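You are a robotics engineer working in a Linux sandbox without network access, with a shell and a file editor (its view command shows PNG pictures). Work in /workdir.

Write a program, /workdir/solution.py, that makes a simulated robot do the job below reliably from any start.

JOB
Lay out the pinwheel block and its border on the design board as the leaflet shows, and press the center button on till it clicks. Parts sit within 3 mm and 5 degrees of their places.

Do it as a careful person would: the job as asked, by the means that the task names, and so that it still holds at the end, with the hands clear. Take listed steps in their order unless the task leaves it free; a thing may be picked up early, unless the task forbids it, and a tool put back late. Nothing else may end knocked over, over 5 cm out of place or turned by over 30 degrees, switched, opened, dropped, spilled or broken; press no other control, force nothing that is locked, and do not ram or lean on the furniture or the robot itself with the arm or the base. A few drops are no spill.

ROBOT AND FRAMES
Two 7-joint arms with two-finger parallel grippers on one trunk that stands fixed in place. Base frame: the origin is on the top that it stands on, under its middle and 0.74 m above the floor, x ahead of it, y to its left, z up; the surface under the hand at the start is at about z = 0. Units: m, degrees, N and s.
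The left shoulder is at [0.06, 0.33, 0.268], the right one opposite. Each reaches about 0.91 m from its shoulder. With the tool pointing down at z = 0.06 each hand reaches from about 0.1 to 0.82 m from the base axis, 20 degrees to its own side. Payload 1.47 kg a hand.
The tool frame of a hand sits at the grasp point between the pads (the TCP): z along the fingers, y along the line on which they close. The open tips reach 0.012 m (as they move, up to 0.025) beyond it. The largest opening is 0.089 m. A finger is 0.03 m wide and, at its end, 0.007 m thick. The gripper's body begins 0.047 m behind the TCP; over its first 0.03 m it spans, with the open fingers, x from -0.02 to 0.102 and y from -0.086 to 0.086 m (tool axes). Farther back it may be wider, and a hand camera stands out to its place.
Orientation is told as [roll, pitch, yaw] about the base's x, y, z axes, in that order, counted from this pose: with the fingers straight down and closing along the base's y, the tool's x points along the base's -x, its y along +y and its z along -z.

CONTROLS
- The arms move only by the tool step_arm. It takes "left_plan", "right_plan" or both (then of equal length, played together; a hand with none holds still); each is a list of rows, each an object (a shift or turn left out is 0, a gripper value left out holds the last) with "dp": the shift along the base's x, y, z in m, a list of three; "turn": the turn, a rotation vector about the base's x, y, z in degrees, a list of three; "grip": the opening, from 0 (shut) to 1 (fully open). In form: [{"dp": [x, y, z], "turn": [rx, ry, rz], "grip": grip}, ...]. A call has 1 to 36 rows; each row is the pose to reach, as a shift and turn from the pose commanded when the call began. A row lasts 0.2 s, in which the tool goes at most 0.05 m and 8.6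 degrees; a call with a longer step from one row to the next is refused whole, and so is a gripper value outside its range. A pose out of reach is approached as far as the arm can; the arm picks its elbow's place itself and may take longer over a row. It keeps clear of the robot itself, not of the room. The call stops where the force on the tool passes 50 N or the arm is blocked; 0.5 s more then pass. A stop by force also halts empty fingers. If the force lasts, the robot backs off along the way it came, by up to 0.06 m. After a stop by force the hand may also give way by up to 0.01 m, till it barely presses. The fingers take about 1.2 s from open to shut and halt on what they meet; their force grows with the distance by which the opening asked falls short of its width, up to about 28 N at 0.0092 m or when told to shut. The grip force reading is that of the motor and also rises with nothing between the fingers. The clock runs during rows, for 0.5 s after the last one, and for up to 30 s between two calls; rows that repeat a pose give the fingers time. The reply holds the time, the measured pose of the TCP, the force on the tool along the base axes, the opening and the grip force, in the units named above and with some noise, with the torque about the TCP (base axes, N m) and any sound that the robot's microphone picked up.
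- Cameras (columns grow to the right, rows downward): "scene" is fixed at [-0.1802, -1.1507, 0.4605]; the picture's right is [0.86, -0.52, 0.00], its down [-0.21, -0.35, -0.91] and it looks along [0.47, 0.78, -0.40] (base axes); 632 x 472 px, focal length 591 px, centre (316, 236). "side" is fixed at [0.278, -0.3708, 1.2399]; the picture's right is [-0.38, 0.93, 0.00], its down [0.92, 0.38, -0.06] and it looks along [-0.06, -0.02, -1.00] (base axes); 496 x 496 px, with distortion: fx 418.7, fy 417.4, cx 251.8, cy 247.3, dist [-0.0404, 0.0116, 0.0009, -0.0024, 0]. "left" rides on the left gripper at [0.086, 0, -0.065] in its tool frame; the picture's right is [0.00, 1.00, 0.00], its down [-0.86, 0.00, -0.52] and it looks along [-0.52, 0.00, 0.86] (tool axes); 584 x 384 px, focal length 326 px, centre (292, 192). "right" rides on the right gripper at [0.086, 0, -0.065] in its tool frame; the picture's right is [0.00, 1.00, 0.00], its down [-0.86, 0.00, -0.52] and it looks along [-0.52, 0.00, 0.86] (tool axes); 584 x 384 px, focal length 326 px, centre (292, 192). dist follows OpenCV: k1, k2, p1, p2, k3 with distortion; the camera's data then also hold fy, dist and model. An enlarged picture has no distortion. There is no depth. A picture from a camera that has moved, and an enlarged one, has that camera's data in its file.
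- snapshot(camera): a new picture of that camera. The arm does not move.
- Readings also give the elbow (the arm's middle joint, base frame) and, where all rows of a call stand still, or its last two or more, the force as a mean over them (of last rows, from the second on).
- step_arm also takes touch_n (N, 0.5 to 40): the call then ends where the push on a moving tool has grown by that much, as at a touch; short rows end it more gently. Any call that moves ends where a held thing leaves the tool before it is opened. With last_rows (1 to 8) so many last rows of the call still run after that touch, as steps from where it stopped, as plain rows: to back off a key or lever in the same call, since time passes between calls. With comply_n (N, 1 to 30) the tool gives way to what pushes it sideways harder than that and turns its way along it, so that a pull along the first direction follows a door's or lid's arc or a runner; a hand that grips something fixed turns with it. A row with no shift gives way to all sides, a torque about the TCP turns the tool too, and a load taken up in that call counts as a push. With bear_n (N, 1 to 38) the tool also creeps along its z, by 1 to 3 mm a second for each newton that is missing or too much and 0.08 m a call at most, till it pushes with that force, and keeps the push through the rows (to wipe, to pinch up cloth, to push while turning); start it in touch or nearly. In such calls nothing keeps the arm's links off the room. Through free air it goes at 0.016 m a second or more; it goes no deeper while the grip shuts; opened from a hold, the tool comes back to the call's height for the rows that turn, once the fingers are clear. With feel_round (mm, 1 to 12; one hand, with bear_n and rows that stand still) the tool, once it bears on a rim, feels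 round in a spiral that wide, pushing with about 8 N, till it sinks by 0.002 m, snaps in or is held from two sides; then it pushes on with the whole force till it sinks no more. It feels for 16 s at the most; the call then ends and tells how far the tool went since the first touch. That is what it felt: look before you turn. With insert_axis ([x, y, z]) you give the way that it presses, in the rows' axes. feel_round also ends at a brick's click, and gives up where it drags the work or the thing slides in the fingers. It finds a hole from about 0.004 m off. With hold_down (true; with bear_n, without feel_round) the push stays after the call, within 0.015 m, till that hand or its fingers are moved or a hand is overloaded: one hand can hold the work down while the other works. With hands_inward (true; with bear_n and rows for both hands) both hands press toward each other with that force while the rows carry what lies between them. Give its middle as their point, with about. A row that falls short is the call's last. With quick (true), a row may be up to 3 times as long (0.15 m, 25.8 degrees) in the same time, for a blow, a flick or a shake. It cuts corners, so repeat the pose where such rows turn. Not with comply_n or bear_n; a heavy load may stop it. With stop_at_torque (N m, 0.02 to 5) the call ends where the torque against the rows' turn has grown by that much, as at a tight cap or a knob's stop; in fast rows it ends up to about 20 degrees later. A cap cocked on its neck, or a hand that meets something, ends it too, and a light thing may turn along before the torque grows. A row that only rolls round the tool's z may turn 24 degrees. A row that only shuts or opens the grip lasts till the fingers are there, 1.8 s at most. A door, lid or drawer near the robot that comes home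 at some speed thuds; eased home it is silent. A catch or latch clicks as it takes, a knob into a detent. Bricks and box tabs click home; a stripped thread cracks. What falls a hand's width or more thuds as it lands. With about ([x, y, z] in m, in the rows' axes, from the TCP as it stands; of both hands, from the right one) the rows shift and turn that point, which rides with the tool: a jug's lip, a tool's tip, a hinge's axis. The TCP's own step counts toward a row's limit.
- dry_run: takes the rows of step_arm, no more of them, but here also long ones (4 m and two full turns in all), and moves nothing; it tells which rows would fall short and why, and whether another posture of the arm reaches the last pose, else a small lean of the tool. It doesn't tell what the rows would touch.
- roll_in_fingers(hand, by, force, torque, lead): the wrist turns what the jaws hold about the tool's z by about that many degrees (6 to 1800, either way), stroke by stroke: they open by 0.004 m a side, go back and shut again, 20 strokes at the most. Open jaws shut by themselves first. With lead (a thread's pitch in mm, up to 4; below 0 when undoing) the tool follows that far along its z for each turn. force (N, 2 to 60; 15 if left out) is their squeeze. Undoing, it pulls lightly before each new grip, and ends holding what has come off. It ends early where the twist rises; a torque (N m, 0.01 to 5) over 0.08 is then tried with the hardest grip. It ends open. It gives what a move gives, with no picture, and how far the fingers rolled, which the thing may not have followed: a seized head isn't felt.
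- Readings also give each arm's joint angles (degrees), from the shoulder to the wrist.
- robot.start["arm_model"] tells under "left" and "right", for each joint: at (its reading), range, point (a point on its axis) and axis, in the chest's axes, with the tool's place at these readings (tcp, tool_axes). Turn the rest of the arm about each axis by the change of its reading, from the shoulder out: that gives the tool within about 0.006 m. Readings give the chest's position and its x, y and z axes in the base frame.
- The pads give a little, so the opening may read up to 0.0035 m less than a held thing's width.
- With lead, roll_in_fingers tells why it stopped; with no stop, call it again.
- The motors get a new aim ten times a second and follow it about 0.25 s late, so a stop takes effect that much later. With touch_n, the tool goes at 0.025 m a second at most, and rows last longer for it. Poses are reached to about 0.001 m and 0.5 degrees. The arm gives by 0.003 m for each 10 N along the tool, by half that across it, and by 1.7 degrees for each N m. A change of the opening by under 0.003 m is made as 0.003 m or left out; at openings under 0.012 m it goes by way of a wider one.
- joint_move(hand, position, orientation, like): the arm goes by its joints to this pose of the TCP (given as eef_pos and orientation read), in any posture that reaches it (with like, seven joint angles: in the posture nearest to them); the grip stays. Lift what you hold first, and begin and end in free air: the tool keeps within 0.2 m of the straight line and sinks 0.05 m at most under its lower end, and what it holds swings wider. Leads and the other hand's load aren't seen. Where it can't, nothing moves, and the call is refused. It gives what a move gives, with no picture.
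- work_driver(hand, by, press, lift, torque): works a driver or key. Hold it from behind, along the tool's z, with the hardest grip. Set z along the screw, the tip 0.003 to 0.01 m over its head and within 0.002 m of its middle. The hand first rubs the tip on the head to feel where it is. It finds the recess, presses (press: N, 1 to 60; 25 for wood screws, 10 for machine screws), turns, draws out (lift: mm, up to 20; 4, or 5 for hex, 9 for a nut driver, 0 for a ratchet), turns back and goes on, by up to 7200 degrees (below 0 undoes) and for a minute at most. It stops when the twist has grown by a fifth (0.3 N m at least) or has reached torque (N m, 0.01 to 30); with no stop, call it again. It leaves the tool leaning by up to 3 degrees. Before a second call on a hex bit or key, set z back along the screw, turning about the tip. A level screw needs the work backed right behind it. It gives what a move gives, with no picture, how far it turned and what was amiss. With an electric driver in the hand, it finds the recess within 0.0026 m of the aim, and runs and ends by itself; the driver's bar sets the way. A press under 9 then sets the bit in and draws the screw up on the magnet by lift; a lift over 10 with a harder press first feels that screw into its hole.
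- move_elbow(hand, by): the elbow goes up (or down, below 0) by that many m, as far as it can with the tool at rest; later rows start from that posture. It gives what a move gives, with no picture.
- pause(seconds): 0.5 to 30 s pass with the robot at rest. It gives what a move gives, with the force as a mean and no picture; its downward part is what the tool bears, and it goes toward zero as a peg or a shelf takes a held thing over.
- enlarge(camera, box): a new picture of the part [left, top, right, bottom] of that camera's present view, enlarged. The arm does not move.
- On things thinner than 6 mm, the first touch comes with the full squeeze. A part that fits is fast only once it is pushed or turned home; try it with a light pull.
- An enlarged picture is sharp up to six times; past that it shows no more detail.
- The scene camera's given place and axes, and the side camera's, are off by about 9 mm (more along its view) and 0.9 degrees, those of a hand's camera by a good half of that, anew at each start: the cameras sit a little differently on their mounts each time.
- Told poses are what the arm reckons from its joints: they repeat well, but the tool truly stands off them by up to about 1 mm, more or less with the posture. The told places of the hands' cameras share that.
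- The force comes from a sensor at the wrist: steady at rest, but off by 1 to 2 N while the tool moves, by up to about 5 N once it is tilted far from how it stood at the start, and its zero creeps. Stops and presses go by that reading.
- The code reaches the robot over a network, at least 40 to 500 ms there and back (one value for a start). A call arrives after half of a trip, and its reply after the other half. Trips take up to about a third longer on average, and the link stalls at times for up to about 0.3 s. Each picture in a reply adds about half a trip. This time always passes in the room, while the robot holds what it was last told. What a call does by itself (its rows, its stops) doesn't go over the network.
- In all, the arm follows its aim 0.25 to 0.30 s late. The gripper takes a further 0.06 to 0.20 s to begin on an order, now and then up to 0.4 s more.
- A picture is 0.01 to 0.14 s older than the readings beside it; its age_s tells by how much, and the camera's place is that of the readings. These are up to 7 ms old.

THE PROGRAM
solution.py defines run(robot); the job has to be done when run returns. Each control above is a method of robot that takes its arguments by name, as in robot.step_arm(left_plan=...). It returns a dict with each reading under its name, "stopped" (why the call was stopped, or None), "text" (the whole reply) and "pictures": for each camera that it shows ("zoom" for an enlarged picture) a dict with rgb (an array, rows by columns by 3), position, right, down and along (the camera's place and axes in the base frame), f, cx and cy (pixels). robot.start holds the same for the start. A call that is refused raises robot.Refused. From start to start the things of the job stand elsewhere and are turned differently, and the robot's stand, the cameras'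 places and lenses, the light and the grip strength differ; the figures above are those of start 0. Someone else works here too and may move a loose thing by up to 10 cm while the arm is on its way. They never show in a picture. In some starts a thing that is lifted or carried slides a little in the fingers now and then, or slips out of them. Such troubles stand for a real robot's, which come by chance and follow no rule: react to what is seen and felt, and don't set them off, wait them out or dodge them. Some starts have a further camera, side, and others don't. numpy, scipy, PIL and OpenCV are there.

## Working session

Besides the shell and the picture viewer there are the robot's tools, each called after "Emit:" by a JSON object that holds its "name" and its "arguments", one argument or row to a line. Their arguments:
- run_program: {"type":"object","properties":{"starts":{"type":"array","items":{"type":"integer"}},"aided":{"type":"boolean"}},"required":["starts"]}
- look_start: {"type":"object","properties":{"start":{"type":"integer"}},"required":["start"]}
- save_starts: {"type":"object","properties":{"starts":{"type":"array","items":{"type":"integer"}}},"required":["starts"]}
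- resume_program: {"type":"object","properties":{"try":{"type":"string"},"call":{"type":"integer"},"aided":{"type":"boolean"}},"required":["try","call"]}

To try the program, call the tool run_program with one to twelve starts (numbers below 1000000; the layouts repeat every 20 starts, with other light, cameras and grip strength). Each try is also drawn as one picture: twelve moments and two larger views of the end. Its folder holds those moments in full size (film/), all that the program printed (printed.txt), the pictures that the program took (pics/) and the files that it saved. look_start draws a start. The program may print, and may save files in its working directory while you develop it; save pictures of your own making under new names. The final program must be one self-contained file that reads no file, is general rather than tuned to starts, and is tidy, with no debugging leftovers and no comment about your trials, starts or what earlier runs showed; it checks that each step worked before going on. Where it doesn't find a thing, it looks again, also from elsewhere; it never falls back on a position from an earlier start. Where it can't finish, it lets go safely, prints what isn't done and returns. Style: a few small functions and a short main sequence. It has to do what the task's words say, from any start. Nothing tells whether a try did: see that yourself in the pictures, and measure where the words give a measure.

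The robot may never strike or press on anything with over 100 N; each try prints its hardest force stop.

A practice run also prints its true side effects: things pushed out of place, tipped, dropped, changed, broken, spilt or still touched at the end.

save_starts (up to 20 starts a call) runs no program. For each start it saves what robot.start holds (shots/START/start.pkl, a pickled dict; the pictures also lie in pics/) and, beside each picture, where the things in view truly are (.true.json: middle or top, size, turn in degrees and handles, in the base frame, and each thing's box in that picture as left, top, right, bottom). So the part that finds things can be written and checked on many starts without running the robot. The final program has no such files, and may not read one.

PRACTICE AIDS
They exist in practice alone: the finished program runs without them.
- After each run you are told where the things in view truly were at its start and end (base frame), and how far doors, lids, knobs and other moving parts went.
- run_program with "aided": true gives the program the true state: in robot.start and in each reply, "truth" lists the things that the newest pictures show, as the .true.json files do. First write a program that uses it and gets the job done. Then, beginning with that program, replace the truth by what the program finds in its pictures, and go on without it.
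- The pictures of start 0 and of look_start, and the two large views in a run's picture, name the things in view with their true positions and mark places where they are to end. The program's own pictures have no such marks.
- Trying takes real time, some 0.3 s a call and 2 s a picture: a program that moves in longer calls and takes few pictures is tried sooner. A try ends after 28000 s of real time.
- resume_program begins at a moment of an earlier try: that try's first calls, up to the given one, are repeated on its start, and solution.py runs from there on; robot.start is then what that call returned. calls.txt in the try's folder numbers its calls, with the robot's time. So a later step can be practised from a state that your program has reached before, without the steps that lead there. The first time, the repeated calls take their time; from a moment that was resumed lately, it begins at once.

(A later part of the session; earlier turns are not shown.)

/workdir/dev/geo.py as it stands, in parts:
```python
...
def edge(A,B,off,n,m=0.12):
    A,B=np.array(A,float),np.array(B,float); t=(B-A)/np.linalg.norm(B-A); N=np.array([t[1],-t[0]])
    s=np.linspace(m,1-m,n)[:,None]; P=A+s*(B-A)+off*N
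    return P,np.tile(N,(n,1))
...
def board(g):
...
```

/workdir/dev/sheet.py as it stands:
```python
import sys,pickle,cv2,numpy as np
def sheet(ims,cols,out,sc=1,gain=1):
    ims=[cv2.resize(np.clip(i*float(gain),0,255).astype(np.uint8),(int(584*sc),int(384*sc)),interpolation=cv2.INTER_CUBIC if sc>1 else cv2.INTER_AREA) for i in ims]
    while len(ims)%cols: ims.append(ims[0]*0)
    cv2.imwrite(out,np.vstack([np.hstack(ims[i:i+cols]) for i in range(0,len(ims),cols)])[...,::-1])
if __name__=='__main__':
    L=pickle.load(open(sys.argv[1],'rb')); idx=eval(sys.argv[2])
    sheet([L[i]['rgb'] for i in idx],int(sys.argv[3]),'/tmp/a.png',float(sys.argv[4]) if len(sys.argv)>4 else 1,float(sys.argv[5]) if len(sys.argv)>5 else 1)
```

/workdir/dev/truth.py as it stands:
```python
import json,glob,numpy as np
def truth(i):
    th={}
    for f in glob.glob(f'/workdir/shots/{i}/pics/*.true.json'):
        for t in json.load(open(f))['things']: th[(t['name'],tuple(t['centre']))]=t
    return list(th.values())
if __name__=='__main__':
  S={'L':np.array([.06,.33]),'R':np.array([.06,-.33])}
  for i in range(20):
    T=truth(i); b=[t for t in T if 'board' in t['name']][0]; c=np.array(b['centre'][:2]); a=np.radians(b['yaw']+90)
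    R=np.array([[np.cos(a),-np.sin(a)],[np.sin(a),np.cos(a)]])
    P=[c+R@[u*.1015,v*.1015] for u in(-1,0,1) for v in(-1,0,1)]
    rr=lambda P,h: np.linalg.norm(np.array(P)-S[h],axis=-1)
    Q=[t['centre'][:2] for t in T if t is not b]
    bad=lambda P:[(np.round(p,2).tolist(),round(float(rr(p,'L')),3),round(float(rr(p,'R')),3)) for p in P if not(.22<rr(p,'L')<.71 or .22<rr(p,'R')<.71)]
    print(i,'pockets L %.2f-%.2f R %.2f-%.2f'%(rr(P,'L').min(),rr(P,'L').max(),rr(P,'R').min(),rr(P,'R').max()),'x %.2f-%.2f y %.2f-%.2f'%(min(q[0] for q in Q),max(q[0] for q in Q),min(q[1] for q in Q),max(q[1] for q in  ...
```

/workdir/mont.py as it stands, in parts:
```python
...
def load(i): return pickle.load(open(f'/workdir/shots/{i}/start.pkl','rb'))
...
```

View /tmp/a.png

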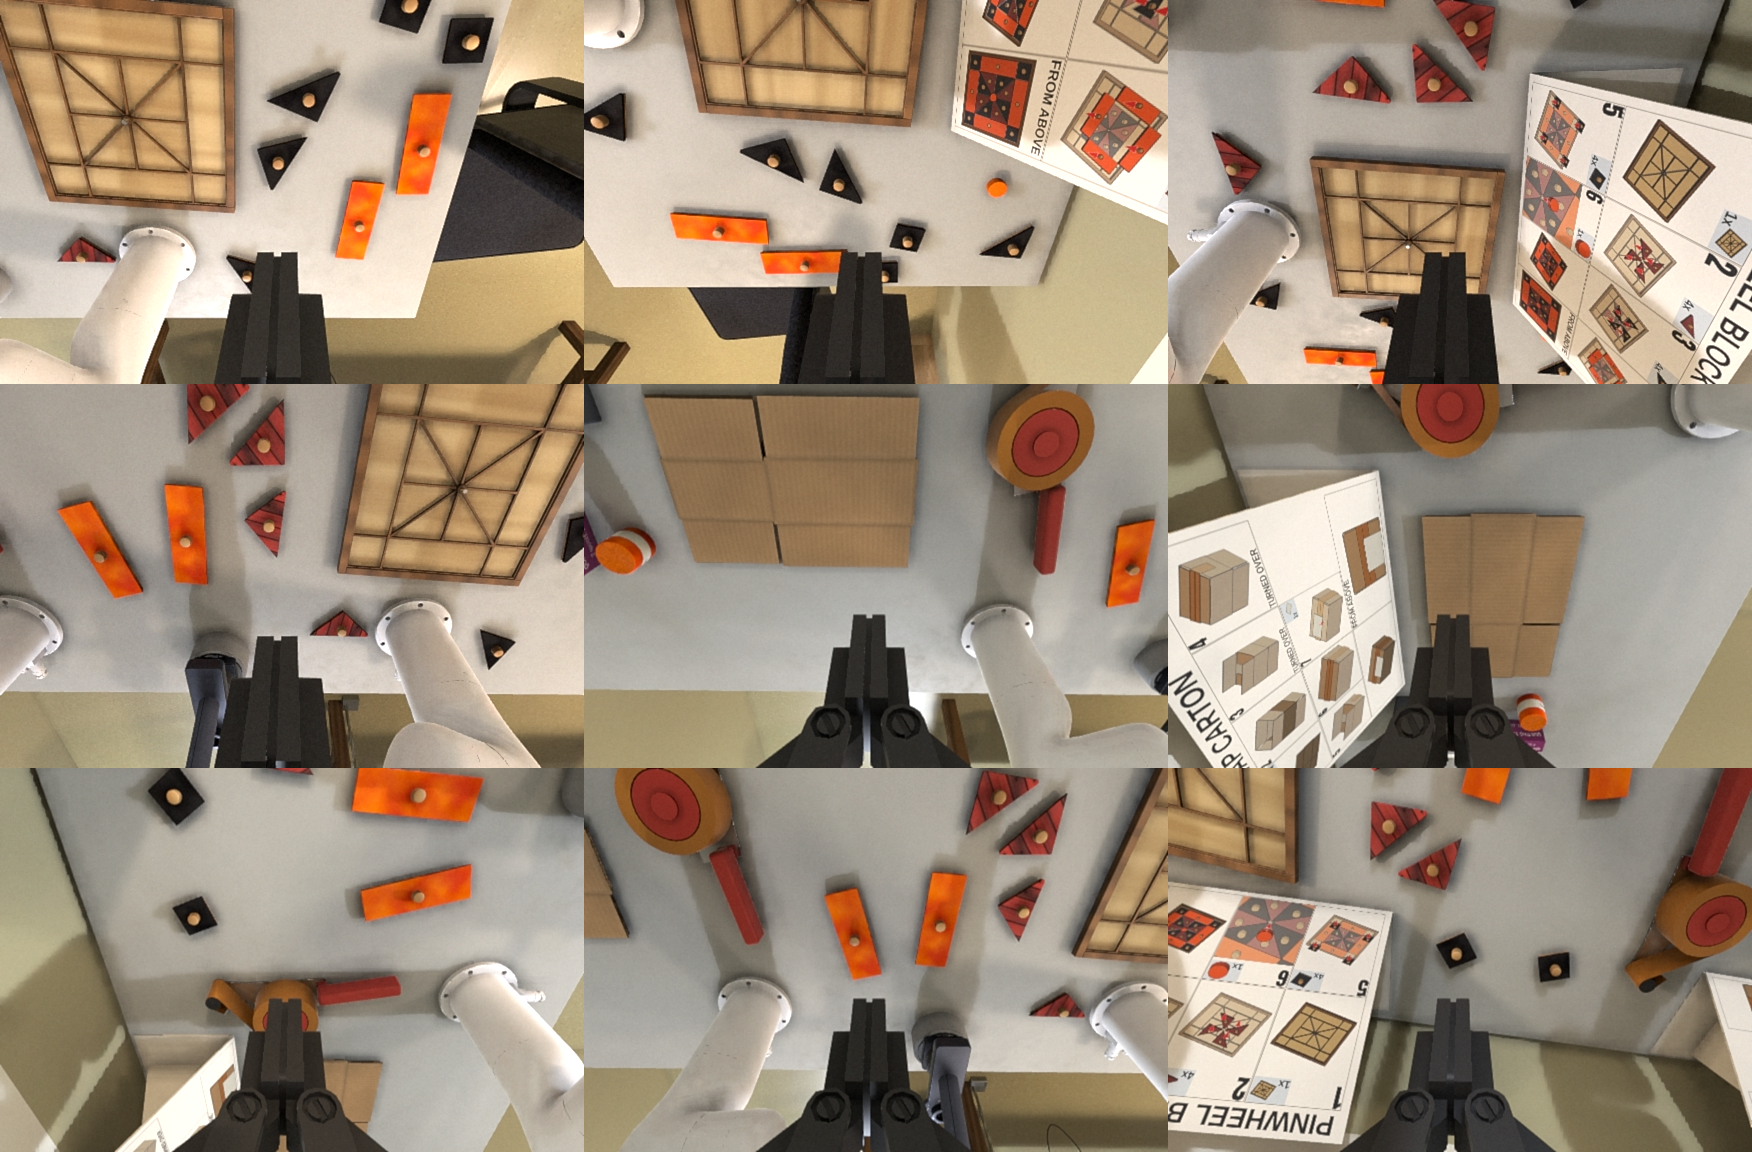

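```bash
cd /workdir && python3 -c "
import pickle,sys,numpy as np
sys.path.insert(0,'dev')
from sheet import sheet
A=pickle.load(open('runs/003_start13/log.pkl','rb')); B=pickle.load(open('runs/004_start13/log.pkl','rb'))
P=[A[14],A[21],A[23],A[24],A[26],B[18],B[19],B[6],B[13]]
for p in P: print(p['hand'],p['pos'],p['rpy'],round(p['f']),p['rgb'].mean((0,1)).round(),np.median(p['rgb'][350:,280:300],axis=(0,1)))
sheet([p['rgb'] for p in P],3,'/tmp/a.png',1,1.4)
"; ls runs/007_start6 runs/007_start6/pics | head -40; cat runs/007_start6/pics/$(ls runs/007_start6/pics | grep json | tail -1); python3 -c "
import sys; sys.path.insert(0,'dev')
from truth import truth
print({(t['name'],t['centre'][2],tuple(t['size'])) for i in range(20) for t in truth(i) if 'board' in t['name'] or 'strip' in t['name']}.__len__(), {(t['name'],t['centre'][2]) for i in range(20) for t in truth(i)}); print(truth(0)[0])"
```

```text
left [0.3105 0.2502 0.0805] [-0.2, 0.1, 0.2] 326 [96. 80. 72.] [54. 36. 31.]
left [0.3238 0.3396 0.0349] [0.2, 0.1, -0.1] 326 [92. 74. 68.] [107.  40.   6.]
left [0.3231 0.3396 0.0689] [-0.4, 0.4, -0.1] 326 [98. 81. 75.] [112.  42.   7.]
left [0.2943 0.1248 0.0701] [0.1, -0.4, 3.0] 326 [110.  82.  65.] [111.  41.   7.]
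left [0.2955 0.125  0.0512] [0.1, 0.1, 3.0] 326 [101.  76.  60.] [101.  37.   5.]
right [ 0.5068 -0.2605  0.0359] [-0.1, 0.3, -0.3] 326 [109. 108. 105.] [128. 128. 124.]
right [ 0.5068 -0.2603  0.0362] [-0.1, 0.2, -0.3] 326 [102. 101.  98.] [83. 80. 73.]
right [ 0.5803 -0.2201  0.0702] [0.0, 0.0, 0.0] 1128 [120. 107.  97.] [83. 78. 71.]
right [ 0.279  -0.1061  0.1196] [-0.1, 0.2, -0.2] 326 [107.  97.  83.] [124. 123. 118.]
runs/007_start6:
calls.txt
film
film.png
log.pkl
pics
printed.txt
solution.py

runs/007_start6/pics:
000_left.json
000_left.png
000_right.json
000_right.png
000_scene.json
000_scene.png
000_side.json
000_side.png
009_right.json
009_right.png
011_right.json
011_right.png
014_right.json
014_right.png
016_right.json
016_right.png
020_left.json
020_left.png
023_left.json
023_left.png
025_left.json
025_left.png
028_left.json
028_left.png
032_left.json
032_left.png
{"position": [0.2758, -0.0137, 0.4435], "right": [-0.1732, 0.9849, 0.0015], "down": [0.8434, 0.1476, 0.5166], "along": [0.5085, 0.0908, -0.8562], "f": 326.4, "cx": 292.0, "cy": 192.0, "age_s": 0.083}2 {('black corner square', 0.012), ('design board', 0.014), ('red triangle patch', 0.012), ('black triangle patch', 0.012), ('orange border strip', 0.012)}
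{'name': 'design board', 'centre': [0.306, -0.274, 0.014], 'size': [0.278, 0.278, 0.027], 'yaw': -87.0, 'tilt': 0, 'foot_top_z': [0.0, 0.027], 'box': [0, 0, 216, 133]}
```

View /tmp/a.png

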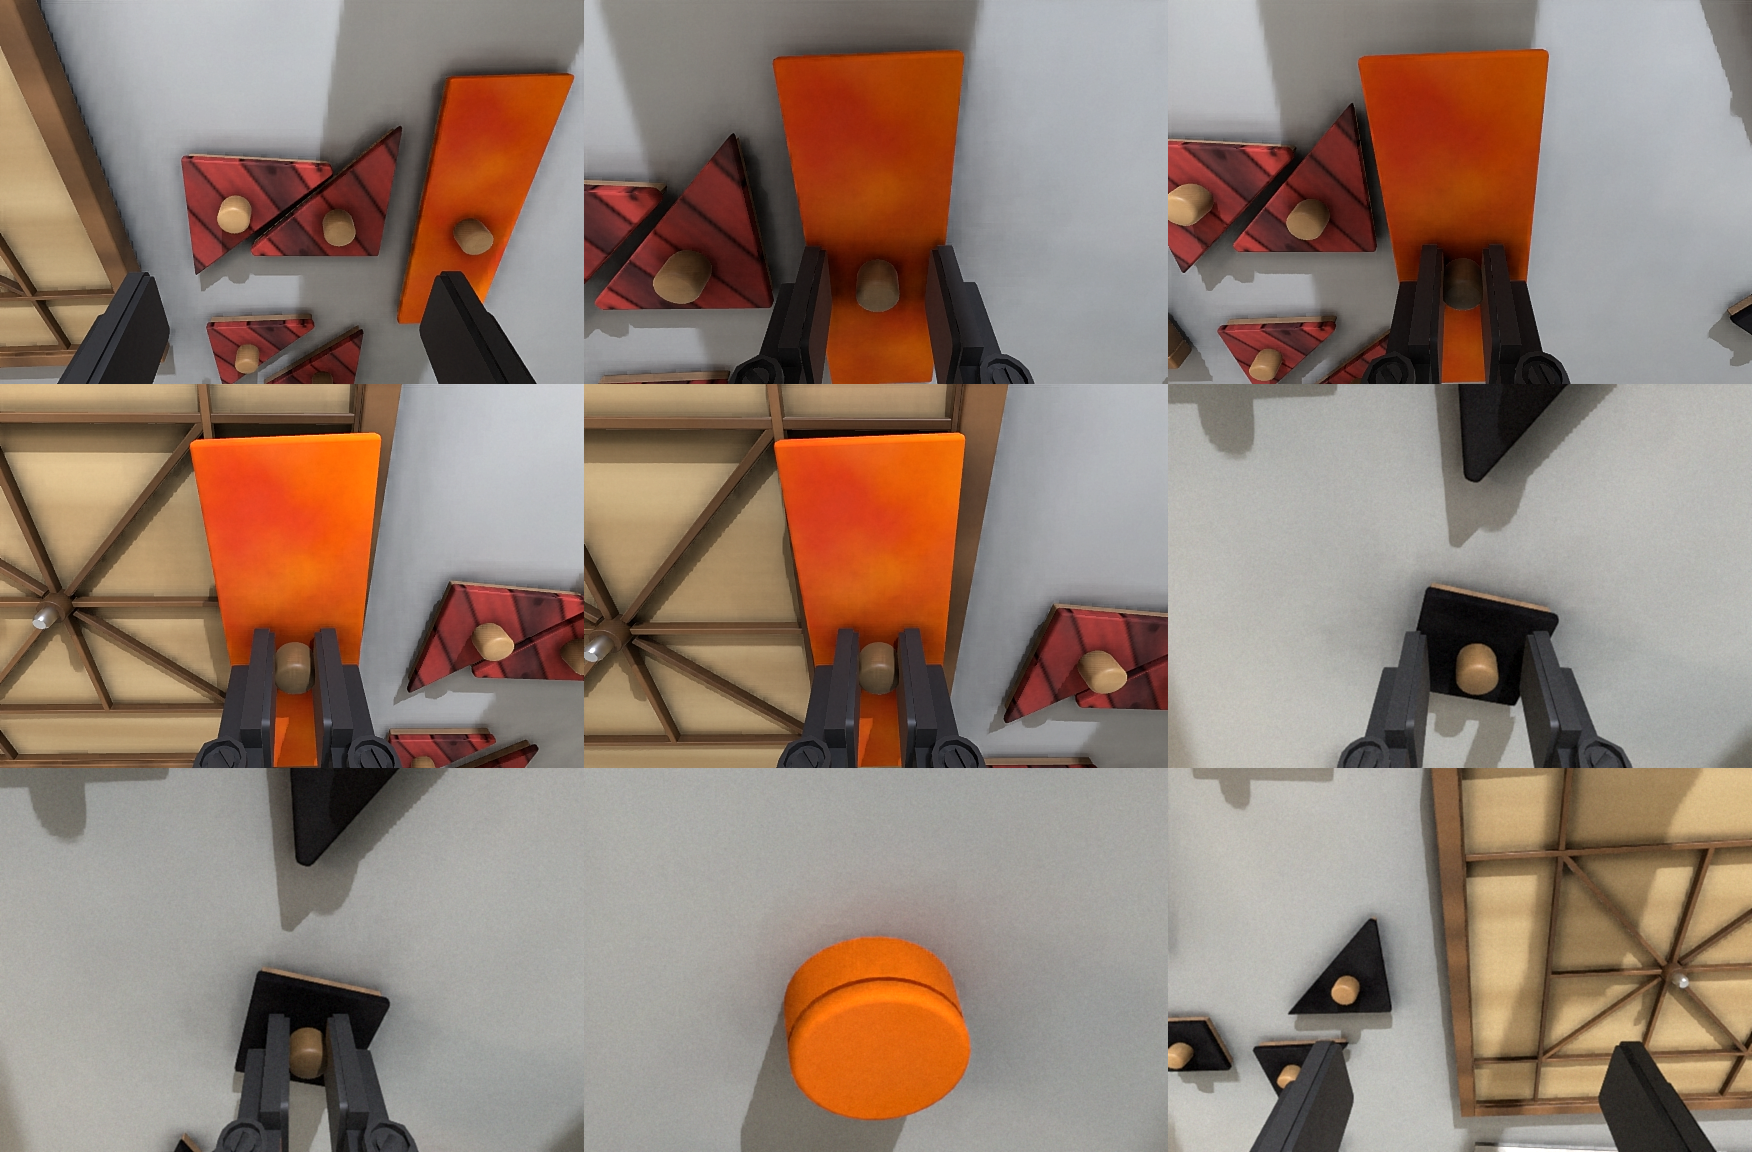

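```bash
mkdir -p /workdir/src && cd /workdir && cat > src/a_geometry.py <<'EOF'
"""Lays out the pinwheel block and its border on the design board and presses the button on.

Lengths are in metres, angles in radians and poses are 4 x 4 matrices in the base frame.
A hand's frame has its origin at the TCP, z up the fingers and the camera on its -x side.
"""
from collections import namedtuple

import cv2
import numpy as np
from numpy.linalg import inv, norm
from scipy.ndimage import gaussian_filter1d
from scipy.optimize import linear_sum_assignment
from scipy.spatial.transform import Rotation

DEG = np.pi / 180


# ---------------------------------------------------------------- poses

def frame(x=0.0, y=0.0, z=0.0, yaw=0.0, lean=0.0):
    """The pose at x, y, z, turned by yaw and then pitched by lean; takes arrays too."""
    x, y, z, yaw, lean = np.broadcast_arrays(x, y, z, yaw, lean)
    c, s, cl, sl, o = np.cos(yaw), np.sin(yaw), np.cos(lean), np.sin(lean), np.zeros(x.shape)
    cells = [c * cl, -s, c * sl, x, s * cl, c, s * sl, y, -sl, o, cl, z, o, o, o, o + 1]
    return np.stack(cells, -1).reshape(x.shape + (4, 4))


def grid(*axes):
    return [values.ravel() for values in np.meshgrid(*axes, indexing="ij")]


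def carry(pose, points):
    """Points given in a pose's frame, in the base frame."""
    return points @ np.swapaxes(pose[..., :3, :3], -1, -2) + pose[..., None, :3, 3]


def nudged(pose, step):
    """The pose shifted by step[:3] and turned about its origin by the rotation vector step[3:]."""
    result = pose.copy()
    result[:3, 3] += step[:3]
    result[:3, :3] = Rotation.from_rotvec(step[3:]).as_matrix() @ pose[:3, :3]
    return result


def step_between(start, end):
    turn = Rotation.from_matrix(end[:3, :3] @ start[:3, :3].T).as_rotvec()
    return np.r_[end[:3, 3] - start[:3, 3], turn]


def raised(pose, height):
    return frame(z=height) @ pose


def apart(a, b):
    return norm(a[..., :2, 3] - b[..., :2, 3], axis=-1)


def yaw_of(pose):
    return np.arctan2(-pose[..., 0, 1], pose[..., 1, 1])


def ramp(value, low, high):
    return np.clip((value - low) / (high - low), 0, 1)


# ---------------------------------------------------------------- the things of the job

INNER, OUTER, RIM = 0.076, 0.127, 0.139          # the board's ribs and edge, from its centre
FLOOR, RIB_TOP, RIM_TOP, HUB_TOP, PIN_TOP = 0.0095, 0.0135, 0.0155, 0.018, 0.027
PART_TOP, KNOB_TOP, KNOB_RADIUS = 0.009, 0.0225, 0.007
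BUTTON_TOP, BUTTON_RADIUS = 0.013, 0.014
CARD_WIDTH, CARD_LENGTH, CARD_SLOPE = 0.425, 0.305, 60 * DEG

# One of the four pockets of each kind, as the leaflet shows them from above.
CELLS = {"red triangle": [(0, 0), (INNER, 0), (INNER, INNER)],
         "black triangle": [(0, 0), (INNER, INNER), (0, INNER)],
         "orange strip": [(INNER, -INNER), (OUTER, -INNER), (OUTER, INNER), (INNER, INNER)],
         "black square": [(INNER, INNER), (OUTER, INNER), (OUTER, OUTER), (INNER, OUTER)]}
DARKER, REDDER, BROWNER = (-1, 0, 0), (1, -1.3, 0), (0, -0.5, -0.5)

Shape = namedtuple("Shape", "colour contrast corners edges top symmetry places")


def edge_points(corners, inset, top, bottom, rounding):
    """Rows of x, y, outward normal, top, bottom and rounding along a polygon's sides."""
    rows = []
    for a, b in zip(corners, np.roll(corners, -1, 0)):
        count = max(1, int(norm(b - a) / 0.004))
        normal = np.array([b[1] - a[1], a[0] - b[0]]) / norm(b - a)
        for share in 0.12 + 0.76 * (np.arange(count) + 0.5) / count:
            rows.append([*(a + share * (b - a) - inset * normal), *normal, top, bottom, rounding])
    return np.array(rows)


def circle(radius, count):
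    angles = (np.arange(count) + 0.5) * 2 * np.pi / count
    return radius * np.c_[np.cos(angles), np.sin(angles)]


def at_height(points, z):
    return np.c_[points, np.full(len(points), z)]


def patch_shape(kind, symmetry):
    """A patch with its knob at the origin, and its places in the board's frame."""
    colour, cell = kind.split()[0], np.array(CELLS[kind])
    corners = cell - cell.mean(0)
    places = frame(yaw=np.arange(4) * 90 * DEG) @ frame(*cell.mean(0), FLOOR)
    edges = edge_points(corners, 0.0006, PART_TOP, 0.0045, 0.001)
    return Shape(colour, DARKER if colour == "black" else REDDER, corners, edges, PART_TOP, symmetry, places)


def board_shape():
    corners = circle(RIM * 2 ** 0.5, 4)
    edges = [edge_points(corners, 0, RIM_TOP, 0, 0.0005)]
    for turn in frame(yaw=np.arange(4) * 90 * DEG):
        for cell in CELLS.values():
            pocket = np.array(cell[::-1]) @ turn[:2, :2].T
            edges.append(edge_points(pocket, -0.0015, RIB_TOP, FLOOR, 0.0003))
    return Shape("any", BROWNER, corners, np.vstack(edges), RIM_TOP, 4, None)


def button_shape():
    corners = circle(BUTTON_RADIUS, 32)
    edges = edge_points(corners, 0, BUTTON_TOP, 0, 0.001)
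    return Shape("orange", REDDER, corners, edges, BUTTON_TOP, 1, frame(z=[HUB_TOP]))


BOARD = board_shape()
SHAPES = {"red triangle": patch_shape("red triangle", 1),           # in the leaflet's order
          "black triangle": patch_shape("black triangle", 1),
          "orange strip": patch_shape("orange strip", 2),
          "black square": patch_shape("black square", 4),
          "button": button_shape()}


def solids(kind, pose):
    """The convex pieces of a part, each as its corner points."""
    shape = SHAPES[kind]
    prisms = [(shape.corners, 0, shape.top)]
    if kind != "button":
        prisms.append((circle(KNOB_RADIUS, 8), PART_TOP, KNOB_TOP))
    return [carry(pose, np.vstack([at_height(c, low), at_height(c, high)])) for c, low, high in prisms]


def on_card(across, up):
    """Points of the leaflet's face, in a frame at the middle of its foot."""
    across, up = np.broadcast_arrays(across, up)
    return np.c_[up * np.cos(CARD_SLOPE), across - CARD_WIDTH / 2, up * np.sin(CARD_SLOPE)]
EOF
cat > src/b_vision.py <<'EOF'


# ---------------------------------------------------------------- pictures

FINGER = np.array([(x * side, y, z) for side in (-1, 1) for x, y, z in
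                   [(0.012, 0, -0.025), (0.012, 0.007, -0.025), (0.016, 0.013, -0.005),
                    (0.018, -0.002, 0.035), (0.018, 0.028, 0.035)]])


class Camera:
    """What is learnt about a hand camera: how it sits on its mount and how it shows the table."""

    def __init__(self):
        self.mount = np.eye(4)
        self.greys = []

    def note_grey(self, rgb):
        pixels = cv2.blur(rgb, (5, 5))[:240:4, ::4].reshape(-1, 3) + 1.0
        red, blue = np.log(pixels[:, 0] / pixels[:, 1]), np.log(pixels[:, 1] / pixels[:, 2])
        self.greys.append(pixels[(abs(red) < 0.25) & (abs(blue) < 0.2) & (pixels[:, 1] > 60)])
        self.grey = np.median(np.vstack(self.greys + [[(128, 128, 128)]]), 0).astype(np.float32)


class View:
    """One picture of a hand camera."""

    def __init__(self, picture, camera, hand, opening):
        self.picture, self.camera, self.hand = picture, camera, hand
        self.told = frame(*picture["position"])
        axes = np.column_stack([picture[axis] for axis in ("right", "down", "along")])
        self.told[:3, :3] = Rotation.from_matrix(axes).as_matrix()
        self.fingers = [carry(hand, (FINGER + (0, opening / 2, 0)) * (1, side, 1)) for side in (-1, 1)]

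    @property
    def pose(self):
        return self.told @ self.camera.mount

    @property
    def rgb(self):
        return self.picture["rgb"].astype(np.float32) / self.camera.grey

    def pixels(self, points):
        local = (points - self.pose[:3, 3]) @ self.pose[:3, :3]
        centre = np.array([self.picture["cx"], self.picture["cy"]]) - 0.5
        return centre + self.picture["f"] * local[..., :2] / np.maximum(local[..., 2:], 0.01)

    def ground(self, pixels, z):
        """Where the rays through these pixels meet the height z."""
        centre = np.array([self.picture["cx"], self.picture["cy"]]) - 0.5
        rays = at_height((pixels - centre) / self.picture["f"], 1) @ self.pose[:3, :3].T
        return self.pose[:3, 3] + rays * (z - self.pose[2, 3]) / np.minimum(rays[:, 2:], -0.1)

    def sample(self, image, points):
        pixels = self.pixels(points).astype(np.float32)
        return np.concatenate([cv2.remap(image, pixels[i:i + 30000], None, cv2.INTER_LINEAR)
                               for i in range(0, len(pixels), 30000)])

    def free(self, covers=()):
        """1 where neither the fingers nor the covering solids are in the way, else 0."""
        mask = np.ones(self.picture["rgb"].shape[:2], np.float32)
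        for solid in [*self.fingers, *covers]:
            cv2.fillConvexPoly(mask, cv2.convexHull(self.pixels(solid).round().astype(np.int32)), 0)
        return cv2.erode(mask, np.ones((7, 7)), borderValue=0)

    def colour(self, name):
        """How much each pixel looks like that colour, from -1 to 1."""
        r, g, b = cv2.split(cv2.GaussianBlur(self.rgb, (0, 0), 0.8) + 0.03)
        red, yellow = np.log(r / g), np.log(g / b)
        maps = {"orange": ramp(red, 0.4, 0.65) * ramp(yellow, 0.6, 0.95),
                "red": ramp(red, 0.3, 0.5) * ramp(yellow, 0.5, 0.3),
                "black": ramp(r, 0.38, 0.26) * ramp(red, 0.5, 0.35)}
        maps["wood"] = ramp(yellow, 0.12, 0.25) * ramp(red, 0.03, 0.12) * (1 - sum(maps.values())).clip(0)
        maps["any"] = sum(maps.values()).clip(0, 1)
        return 2 * maps[name] - 1


def match(views, colour, poses, inside, outside, covers=()):
    """For each pose, from -1 to 1: how well the colour shows on its inside points and not outside."""
    points = carry(poses, np.vstack([inside, outside]))
    total = seen = 0
    for view in views:
        free = view.free(covers)
        values = view.sample(np.dstack([view.colour(colour) * free, free]), points)
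        total, seen = total + values[..., 0], seen + values[..., 1]
    shown = total / np.maximum(seen, 1)
    return (shown[:, :len(inside)].mean(1) - shown[:, len(inside):].mean(1)) / 2


def beside_edges(edges, distance, z):
    return at_height(edges[:, :2] + distance * edges[:, 2:4], z)


def edge_gaps(view, shape, pose, reach, covers):
    """The shape's outline in sight: its points, their normals, the gaps from them to the
    nearest edges in the picture, how clear those edges are and the size of a pixel there."""
    eye = carry(inv(pose), view.pose[None, :3, 3])[0]
    spot, normal, (top, bottom, rounding) = shape.edges[:, :2], shape.edges[:, 2:4], shape.edges[:, 4:].T
    facing = ((eye[:2] - spot) * normal).sum(1) > 0
    core = np.c_[spot - rounding[:, None] * normal, np.where(facing, bottom + rounding, top - rounding)]
    along = at_height(normal[:, ::-1] * (-1, 1), 0)
    out = np.cross(along, eye - core)
    out /= norm(out, axis=1)[:, None]
    points = carry(pose, core + rounding[:, None] * out)
    seen = view.sample(view.free(covers), points[:, None])[:, 0] > 0.99
    if seen.sum() < 5:
        return np.zeros((0, 9))
    points, out, along = points[seen], out[seen] @ pose[:3, :3].T, along[seen] @ pose[:3, :3].T
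    pixel = 1e-4 / norm(view.pixels(points + 1e-4 * out) - view.pixels(points), axis=1)
    span = max(2.5, reach / np.median(pixel))
    steps = np.arange(-np.ceil(span) - 2, np.ceil(span) + 2.1, 0.5)
    lines = points[:, None] + (pixel[:, None] * steps)[..., None] * out[:, None]
    signal = view.rgb @ np.float32(shape.contrast)
    profile = sum(view.sample(signal, lines + (k * pixel[:, None] * along)[:, None]) for k in (-1.5, 0, 1.5)) / 3
    drop = -2 * gaussian_filter1d(profile, 1.6, axis=1, order=1)
    best = (drop * np.exp(-0.7 * (steps / span) ** 2))[:, 3:-3].argmax(1) + 3
    before, peak, after = (drop[np.arange(len(best)), best + k] for k in (-1, 0, 1))
    fine = np.clip((before - after) / np.minimum(2 * (before - 2 * peak + after), -1e-9), -1, 1)
    return np.c_[points, out, (steps[best] + 0.5 * fine) * pixel, ramp(peak, 0.008, 0.025), pixel]


def refine(views, shape, pose, reach, height=1e-5, tilt=1e-5, covers=(), cameras=()):
    """Fits the shape's outline to the edges within reach; height and tilt tell how unsure the
    pose is in those. The cameras' mounts, if any are given, are fitted along with it.
    Returns the pose and the share of the outline in sight that lies on an edge."""
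    slack = np.r_[0.02, 0.02, height, tilt, tilt, 0.3, ([0.006] * 3 + [0.012] * 3) * len(cameras)]
    moved, share = np.zeros(len(slack)), 0.0
    for reach in np.r_[np.geomspace(reach, 0.001, 4), 0.001]:
        rows, slopes = [], []
        for view in views:
            rows.append(edge_gaps(view, shape, pose, reach, covers))
            points, out, eye = rows[-1][:, :3], rows[-1][:, 3:6], view.pose
            mount = -np.c_[out @ eye[:3, :3], np.cross(points - eye[:3, 3], out) @ eye[:3, :3]]
            slopes.append(np.hstack([out, np.cross(points - pose[:3, 3], out)]
                                    + [mount * (camera is view.camera) for camera in cameras]))
        slopes, (gap, clear, pixel) = np.vstack(slopes), np.vstack(rows)[:, 6:].T
        if len(gap) == 0:
            return pose, 0.0
        noise, step = 0.0003 + 0.5 * pixel, np.zeros(len(slack))
        for _ in range(10):
            weight = clear / noise ** 2 / (1 + ((gap - slopes @ step) / np.maximum(reach / 4, noise / 2)) ** 2)
            step = np.linalg.solve((slopes.T * weight) @ slopes + np.diag(slack ** -2),
                                   slopes.T @ (weight * gap) - moved / slack ** 2)
        moved, pose = moved + step, nudged(pose, step[:6])
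        for camera, change in zip(cameras, step[6:].reshape(-1, 6)):
            camera.mount = camera.mount @ nudged(np.eye(4), change)
        share = np.mean(clear * (abs(gap - slopes @ step) < noise))
    return pose, share


def find_board(views):
    """A rough pose of the board: the square of its size that stands out most from the table."""
    rim = edge_points(BOARD.corners, 0, 0, 0, 0)[::8]
    inside = np.vstack([beside_edges(rim, -d, RIM_TOP) for d in (0.015, 0.07)])
    outside = beside_edges(rim, 0.015, 0.005)
    poses = frame(*grid(np.arange(0.15, 0.65, 0.02), np.arange(-0.6, 0.6, 0.02), 0, np.arange(-40, 50, 10) * DEG))
    rough = poses[match(views, "any", poses, inside, outside).argmax()]
    near = np.arange(-0.02, 0.021, 0.004)
    poses = rough @ frame(*grid(near, near, 0, np.arange(-10, 11, 2) * DEG))
    inside, outside = beside_edges(rim, -0.008, RIM_TOP), beside_edges(rim, 0.008, 0.005)
    return poses[match(views, "any", poses, inside, outside).argmax()]


def find_leaflet(views, board):
    """The pose of the leaflet's foot behind the board, by its drawings, and how well they match."""
    drawings = [(0.06, 0.065, 0.04), (0.165, 0.071, 0.025), (0.266, 0.058, 0.042), (0.37, 0.058, 0.02),
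                (0.057, 0.193, 0.015), (0.368, 0.193, 0.02)]
    inside = np.vstack([on_card(*(np.array(grid(*[[-half, 0, half]] * 2)).T + middle).T)
                        for *middle, half in drawings])
    outside = np.vstack([on_card(*grid([0.004, 0.113, 0.212, 0.322, 0.42], np.linspace(0.02, 0.23, 7))),
                         on_card(np.linspace(0.02, 0.4, 12), 0.147)])
    best = frame(*board[:2, 3]) @ frame(RIM + 0.09)
    for reach in ((0.10, 0.35, 15 * DEG), (0.015, 0.015, 4 * DEG)):
        counts = (17, 57, 9) if reach[0] > 0.05 else (9, 9, 9)
        x, y, yaw = (np.linspace(-r, r, n) for r, n in zip(reach, counts))
        poses = best @ frame(*grid(x, y, 0, yaw))
        scores = match(views, "any", poses, inside, outside)
        best = poses[scores.argmax()]
    return best, scores.max()


def candidates(view, kind, z, covers):
    """Rough poses of the parts of that kind that a view may show lying at the height z."""
    shape = SHAPES[kind]
    middle, top = ("orange", BUTTON_TOP) if kind == "button" else ("wood", KNOB_TOP)
    pixels = np.argwhere((view.colour(middle) * view.free(covers))[::2, ::2] > 0)[:, ::-1] * 2
    spots = np.unique((view.ground(pixels, z + top)[:, :2] / 0.002).round(), axis=0) * 0.002
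    spots = spots[norm(spots - view.pose[:2, 3], axis=1) < 1.6 * view.pose[2, 3]]
    if len(spots) == 0:
        return
    poses = frame(*spots.T, z)
    if kind == "button":
        inside, outside = at_height(circle(0.01, 12), top), at_height(circle(0.026, 12), top / 2)
    else:
        inside, outside = at_height(circle(0.017, 16), PART_TOP), at_height(circle(0.003, 4), top - 0.003)
    scores = match([view], shape.colour, poses, inside, outside, covers)
    inside, outside = (beside_edges(shape.edges, d, shape.top * 0.8) for d in (-0.004, 0.005))
    near = np.arange(-0.006, 0.0061, 0.002)
    turns = [0] if kind == "button" else np.arange(0, 360 / shape.symmetry, 6) * DEG
    while scores.max() > 0.45:
        spot = poses[scores.argmax()]
        scores[apart(poses, spot) < 0.022] = 0
        trials = spot @ frame(*grid(near, near, 0, turns))
        fits = match([view], shape.colour, trials, inside, outside, covers)
        if fits.max() > 0.45:
            yield trials[fits.argmax()], fits.max()


def find_parts(views, kind, height, covers):
    """The poses of the parts of that kind in the views, the surest first."""
    found = []
    for view in views:
        for rough, colour_fit in candidates(view, kind, height, covers):
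            pose, edge_fit = refine([view], SHAPES[kind], rough, 0.004, covers=covers)
            if edge_fit > 0.6:
                found.append((edge_fit * colour_fit, pose))
    poses = []
    for fit, pose in sorted(found, key=lambda item: -item[0]):
        if all(apart(pose, other[0]) > 0.025 for other in poses):
            poses.append((pose, fit))
    return poses
EOF
cat > dev/t_survey.py <<'EOF'
import sys,time,pickle; sys.path.insert(0,'dev')
exec(open('src/a_geometry.py').read()+open('src/b_vision.py').read())
from truth import truth
from sheet import sheet
def mk(log):
    cams={'left':Camera(),'right':Camera()}; V=[]
    for p in log:
        T=frame(*p['pos']); T[:3,:3]=Rotation.from_euler('xyz',p['rpy'],degrees=True).as_matrix()
        cams[p['hand']].note_grey(p['rgb']); V.append(View(p,cams[p['hand']],T,0))
    return cams,V
def draw(v,things,leaf=None,gain=1.2):
    im=np.clip(v.picture['rgb']*gain,0,255).astype(np.uint8).copy()
    for pts,c in things:
        cv2.polylines(im,[(v.pixels(pts)*16).round().astype(np.int32)],True,c,1,cv2.LINE_AA,4)
    for f in v.fingers: cv2.polylines(im,[cv2.convexHull(v.pixels(f).round().astype(np.int32))],True,(0,255,0))
    return im
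if __name__=='__main__':
  for s in map(int,sys.argv[1:]):
    log=pickle.load(open(f'runs/00{6 if s==1 else 7}_start{s}/log.pkl','rb')); cams,V=mk(log); T=truth(s)
    t=time.time(); b=find_board(V); t1=time.time()
    b2,q=refine(V,BOARD,b,0.012,cameras=list(cams.values())); b2,q=refine(V,BOARD,b2,0.004,cameras=list(cams.values())); t2=time.time()
    tb=[t for t in T if 'board' in t['name']][0]
    print(s,'board',b[:2,3].round(3),b2[:2,3].round(4),(yaw_of(b2)/DEG).round(2),tb['centre'],tb['yaw'],round(q,2),[ (step_between(np.eye(4),c.mount)*1e3).round(1).tolist() for c in cams.values()],[c.grey for c in cams.values()])
    lf,q=find_leaflet(V,b2); t3=time.time(); print(' leaflet',lf[:2,3].round(3),(yaw_of(lf)/DEG).round(1),round(q,2))
    card=carry(lf,on_card([0,CARD_WIDTH,CARD_WIDTH,0],[0,0,CARD_LENGTH,CARD_LENGTH]))
    th=[(carry(b2,at_height(BOARD.corners,RIM_TOP)),(0,255,255)),(card,(255,0,255))]
    for k in SHAPES:
        P=find_parts(V,k,0,[card]); print('  ',k,[(p[:2,3].round(3).tolist(),round(float(f),2)) for p,f in P])
        th+=[(carry(p,at_height(SHAPES[k].corners,SHAPES[k].top)),(0,255,255)) for p,f in P]
    print(' times',np.diff([t,t1,t2,t3,time.time()]).round(1))
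    sheet([draw(v,th) for v in V],3,'/tmp/a.png')
EOF
python3 dev/t_survey.py 1 2 9 14 17 18 6
```

```text
1 board [0.318 0.016] [0.3165 0.0129] -0.14 [0.316, 0.012, 0.014] -89.0 0.81 [[3.8, -0.9, -3.7, -1.4, -12.7, 14.9], [9.5, 2.7, 2.3, 5.7, -14.6, 12.9]] [array([123., 117., 111.], dtype=float32), array([138., 134., 127.], dtype=float32)]
 leaflet [0.526 0.079] -3.0 0.61
   red triangle [([0.295, 0.241], 1.0), ([0.177, 0.283], 1.0), ([0.456, 0.256], 0.93), ([0.425, 0.213], 0.86)]
   black triangle [([0.461, -0.2], 1.0), ([0.155, -0.223], 1.0), ([0.412, -0.238], 1.0), ([0.321, -0.188], 0.99), ([0.501, 0.362], 0.3)]
   orange strip [([0.368, -0.411], 1.0), ([0.33, 0.365], 0.99), ([0.235, 0.5], 0.96), ([0.346, -0.315], 0.96)]
   black square [([0.545, -0.407], 1.0), ([0.585, -0.313], 0.89), ([0.501, 0.362], 0.77), ([0.478, 0.484], 0.71), ([0.421, -0.236], 0.6), ([0.323, -0.189], 0.4)]
   button [([0.561, -0.183], 1.0), ([0.276, 0.455], 0.38)]
 times [0.9 0.5 0.5 5.8]
2 board [0.346 0.004] [0.3428 0.0032] -0.09 [0.342, 0.003, 0.014] -90.0 0.86 [[-1.3, -1.6, 7.5, -0.7, -6.5, 2.1], [-1.4, 5.6, 0.6, -0.8, 5.8, 0.7]] [array([115., 111., 104.], dtype=float32), array([144., 137., 126.], dtype=float32)]
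 leaflet [0.53 0.11] 3.5 0.64
   red triangle [([0.329, 0.297], 1.0), ([0.198, 0.231], 1.0), ([0.458, 0.295], 1.0), ([0.44, 0.197], 0.99)]
   black triangle [([0.472, -0.23], 1.0), ([0.145, -0.22], 1.0), ([0.321, -0.216], 1.0), ([0.638, -0.168], 0.95)]
   orange strip [([0.392, 0.375], 1.0), ([0.311, -0.41], 1.0), ([0.11, 0.437], 0.99), ([0.307, -0.326], 0.97)]
   black square [([0.532, -0.397], 1.0), ([0.322, 0.501], 1.0), ([0.521, 0.518], 1.0), ([0.455, -0.318], 1.0), ([0.145, -0.221], 0.39), ([0.472, -0.229], 0.38)]
   button [([0.64, -0.276], 1.0)]
 times [0.9 0.5 0.5 5.3]
9 board [ 0.315 -0.273] [ 0.3181 -0.2796] -8.76 [0.318, -0.281, 0.014] -99.0 0.84 [[1.6, -3.8, 9.4, -7.3, -5.4, -2.0], [2.0, 8.7, 11.0, -1.5, 7.5, -3.4]] [array([121., 114., 107.], dtype=float32), array([134., 132., 127.], dtype=float32)]
 leaflet [ 0.513 -0.104] 1.7 0.53
   red triangle [([0.402, -0.073], 1.0), ([0.198, -0.063], 1.0), ([0.304, -0.03], 1.0), ([0.455, -0.034], 1.0)]
   black triangle [([0.323, -0.495], 1.0), ([0.429, -0.489], 0.97), ([0.12, -0.518], 0.89), ([0.546, -0.57], 0.69)]
   orange strip [([0.3, 0.136], 0.96), ([0.313, 0.057], 0.89), ([0.337, -0.69], 0.87), ([0.32, -0.612], 0.86)]
   black square [([0.173, 0.189], 0.99), ([0.501, 0.208], 0.91), ([0.459, -0.599], 0.77), ([0.593, -0.67], 0.65), ([0.548, -0.571], 0.38), ([0.429, -0.489], 0.38)]
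   button [([0.573, -0.478], 1.0)]
 times [0.8 0.5 0.5 4.7]
14 board [0.351 0.016] [0.3438 0.013 ] 5.95 [0.343, 0.012, 0.014] -85.0 0.86 [[-0.7, -5.6, 0.7, 4.1, 5.7, -10.9], [-3.2, 0.4, 6.3, -4.7, 14.2, -11.1]] [array([116., 108.,  97.], dtype=float32), array([123., 139., 136.], dtype=float32)]
 leaflet [0.532 0.088] 1.7 0.63
   red triangle [([0.423, 0.283], 1.0), ([0.255, 0.22], 0.99), ([0.41, 0.215], 0.99), ([0.255, 0.282], 0.92)]
   black triangle [([0.226, -0.241], 1.0), ([0.485, -0.2], 1.0), ([0.372, -0.22], 1.0), ([0.656, -0.225], 1.0), ([0.432, 0.407], 0.39), ([0.412, -0.399], 0.33), ([0.531, -0.378], 0.32)]
   orange strip [([0.278, 0.362], 0.99), ([0.281, -0.321], 0.99), ([0.222, 0.509], 0.99), ([0.248, -0.412], 0.97), ([0.213, -0.417], 0.35), ([0.242, -0.323], 0.34)]
   black square [([0.413, -0.399], 1.0), ([0.432, 0.408], 1.0), ([0.518, 0.492], 1.0), ([0.527, -0.376], 0.96), ([0.485, -0.2], 0.42), ([0.226, -0.241], 0.4), ([0.371, -0.22], 0.35)]
   button [([0.569, -0.299], 1.0), ([0.224, -0.314], 0.38)]
 times [0.9 0.4 0.5 5.7]
17 board [ 0.27  -0.044] [ 0.2729 -0.0433] 5.61 [0.273, -0.044, 0.014] -84.0 0.8 [[1.5, -1.0, 1.4, -5.4, 3.0, -0.9], [6.0, -2.9, 3.6, -3.4, -6.6, -3.8]] [array([119., 109., 103.], dtype=float32), array([139., 128., 121.], dtype=float32)]
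 leaflet [0.456 0.062] 1.0 0.61
   red triangle [([0.229, 0.182], 1.0), ([0.375, 0.172], 1.0), ([0.079, 0.201], 0.98), ([0.576, 0.393], 0.98)]
   black triangle [([0.333, -0.286], 1.0), ([0.424, -0.263], 1.0), ([0.22, -0.292], 0.61), ([0.248, -0.258], 0.47), ([0.412, -0.372], 0.4), ([0.479, 0.362], 0.32)]
   orange strip [([0.267, -0.37], 0.99), ([0.246, 0.288], 0.97), ([0.206, 0.425], 0.96), ([0.243, -0.461], 0.95), ([0.201, -0.46], 0.35)]
   black square [([0.372, 0.364], 1.0), ([0.482, 0.362], 0.99), ([0.414, -0.375], 0.96), ([0.615, -0.308], 0.9), ([0.333, -0.285], 0.38)]
   button [([0.498, -0.276], 1.0)]
 times [0.9 0.5 0.5 6.6]
18 board [0.382 0.004] [0.3776 0.0041] -2.46 [0.378, 0.004, 0.014] -92.0 0.86 [[3.6, -4.7, -2.9, -6.1, -6.2, 2.1], [-12.0, 3.1, -0.7, -1.6, -7.3, 12.2]] [array([120., 117., 111.], dtype=float32), array([123., 106.,  93.], dtype=float32)]
 leaflet [0.54  0.092] -0.0 0.64
   red triangle [([0.469, 0.303], 1.0), ([0.436, 0.208], 0.99), ([0.267, 0.256], 0.87), ([0.32, 0.249], 0.79)]
   black triangle [([0.445, -0.281], 1.0), ([0.468, -0.213], 1.0), ([0.32, -0.196], 0.98), ([0.089, -0.106], 0.94), ([0.665, -0.372], 0.33)]
   orange strip [([0.28, 0.353], 1.0), ([0.223, -0.408], 0.99), ([0.324, -0.319], 0.99), ([0.349, 0.435], 0.98)]
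   black square [([0.226, 0.529], 1.0), ([0.528, 0.393], 1.0), ([0.659, -0.214], 1.0), ([0.662, -0.375], 0.9), ([0.316, -0.197], 0.42), ([0.09, -0.106], 0.4), ([0.446, -0.281], 0.38)]
   button [([0.43, -0.422], 1.0)]
 times [0.8 0.5 0.5 6.2]
6 board [ 0.302 -0.34 ] [ 0.3045 -0.3409] -4.24 [0.303, -0.342, 0.014] -94.0 0.84 [[1.2, 0.6, -15.0, -4.3, 1.4, -7.6], [2.4, -3.3, 11.9, -0.2, 7.6, 0.7]] [array([133., 129., 121.], dtype=float32), array([150., 142., 132.], dtype=float32)]
 leaflet [ 0.484 -0.295] 2.7 0.62
   red triangle [([0.355, -0.089], 1.0), ([0.251, -0.093], 1.0), ([0.399, -0.027], 1.0), ([0.064, -0.208], 0.92)]
   black triangle [([0.331, -0.578], 0.99), ([0.242, -0.538], 0.93), ([0.616, -0.705], 0.93), ([0.022, -0.482], 0.89)]
   orange strip [([0.227, 0.024], 0.99), ([0.263, -0.74], 0.97), ([0.202, 0.151], 0.95), ([0.132, -0.665], 0.93)]
   black square [([0.4, -0.766], 1.0), ([0.525, 0.189], 1.0), ([0.524, 0.028], 0.96), ([0.438, -0.687], 0.91), ([0.023, -0.48], 0.43), ([0.242, -0.538], 0.38), ([0.615, -0.705], 0.35)]
   button [([0.569, -0.59], 1.0)]
 times [0.9 0.5 0.6 4.7]
```

```bash
cd /workdir && python3 dev/t_survey.py 17 >/dev/null
```

```text
(no output)
```

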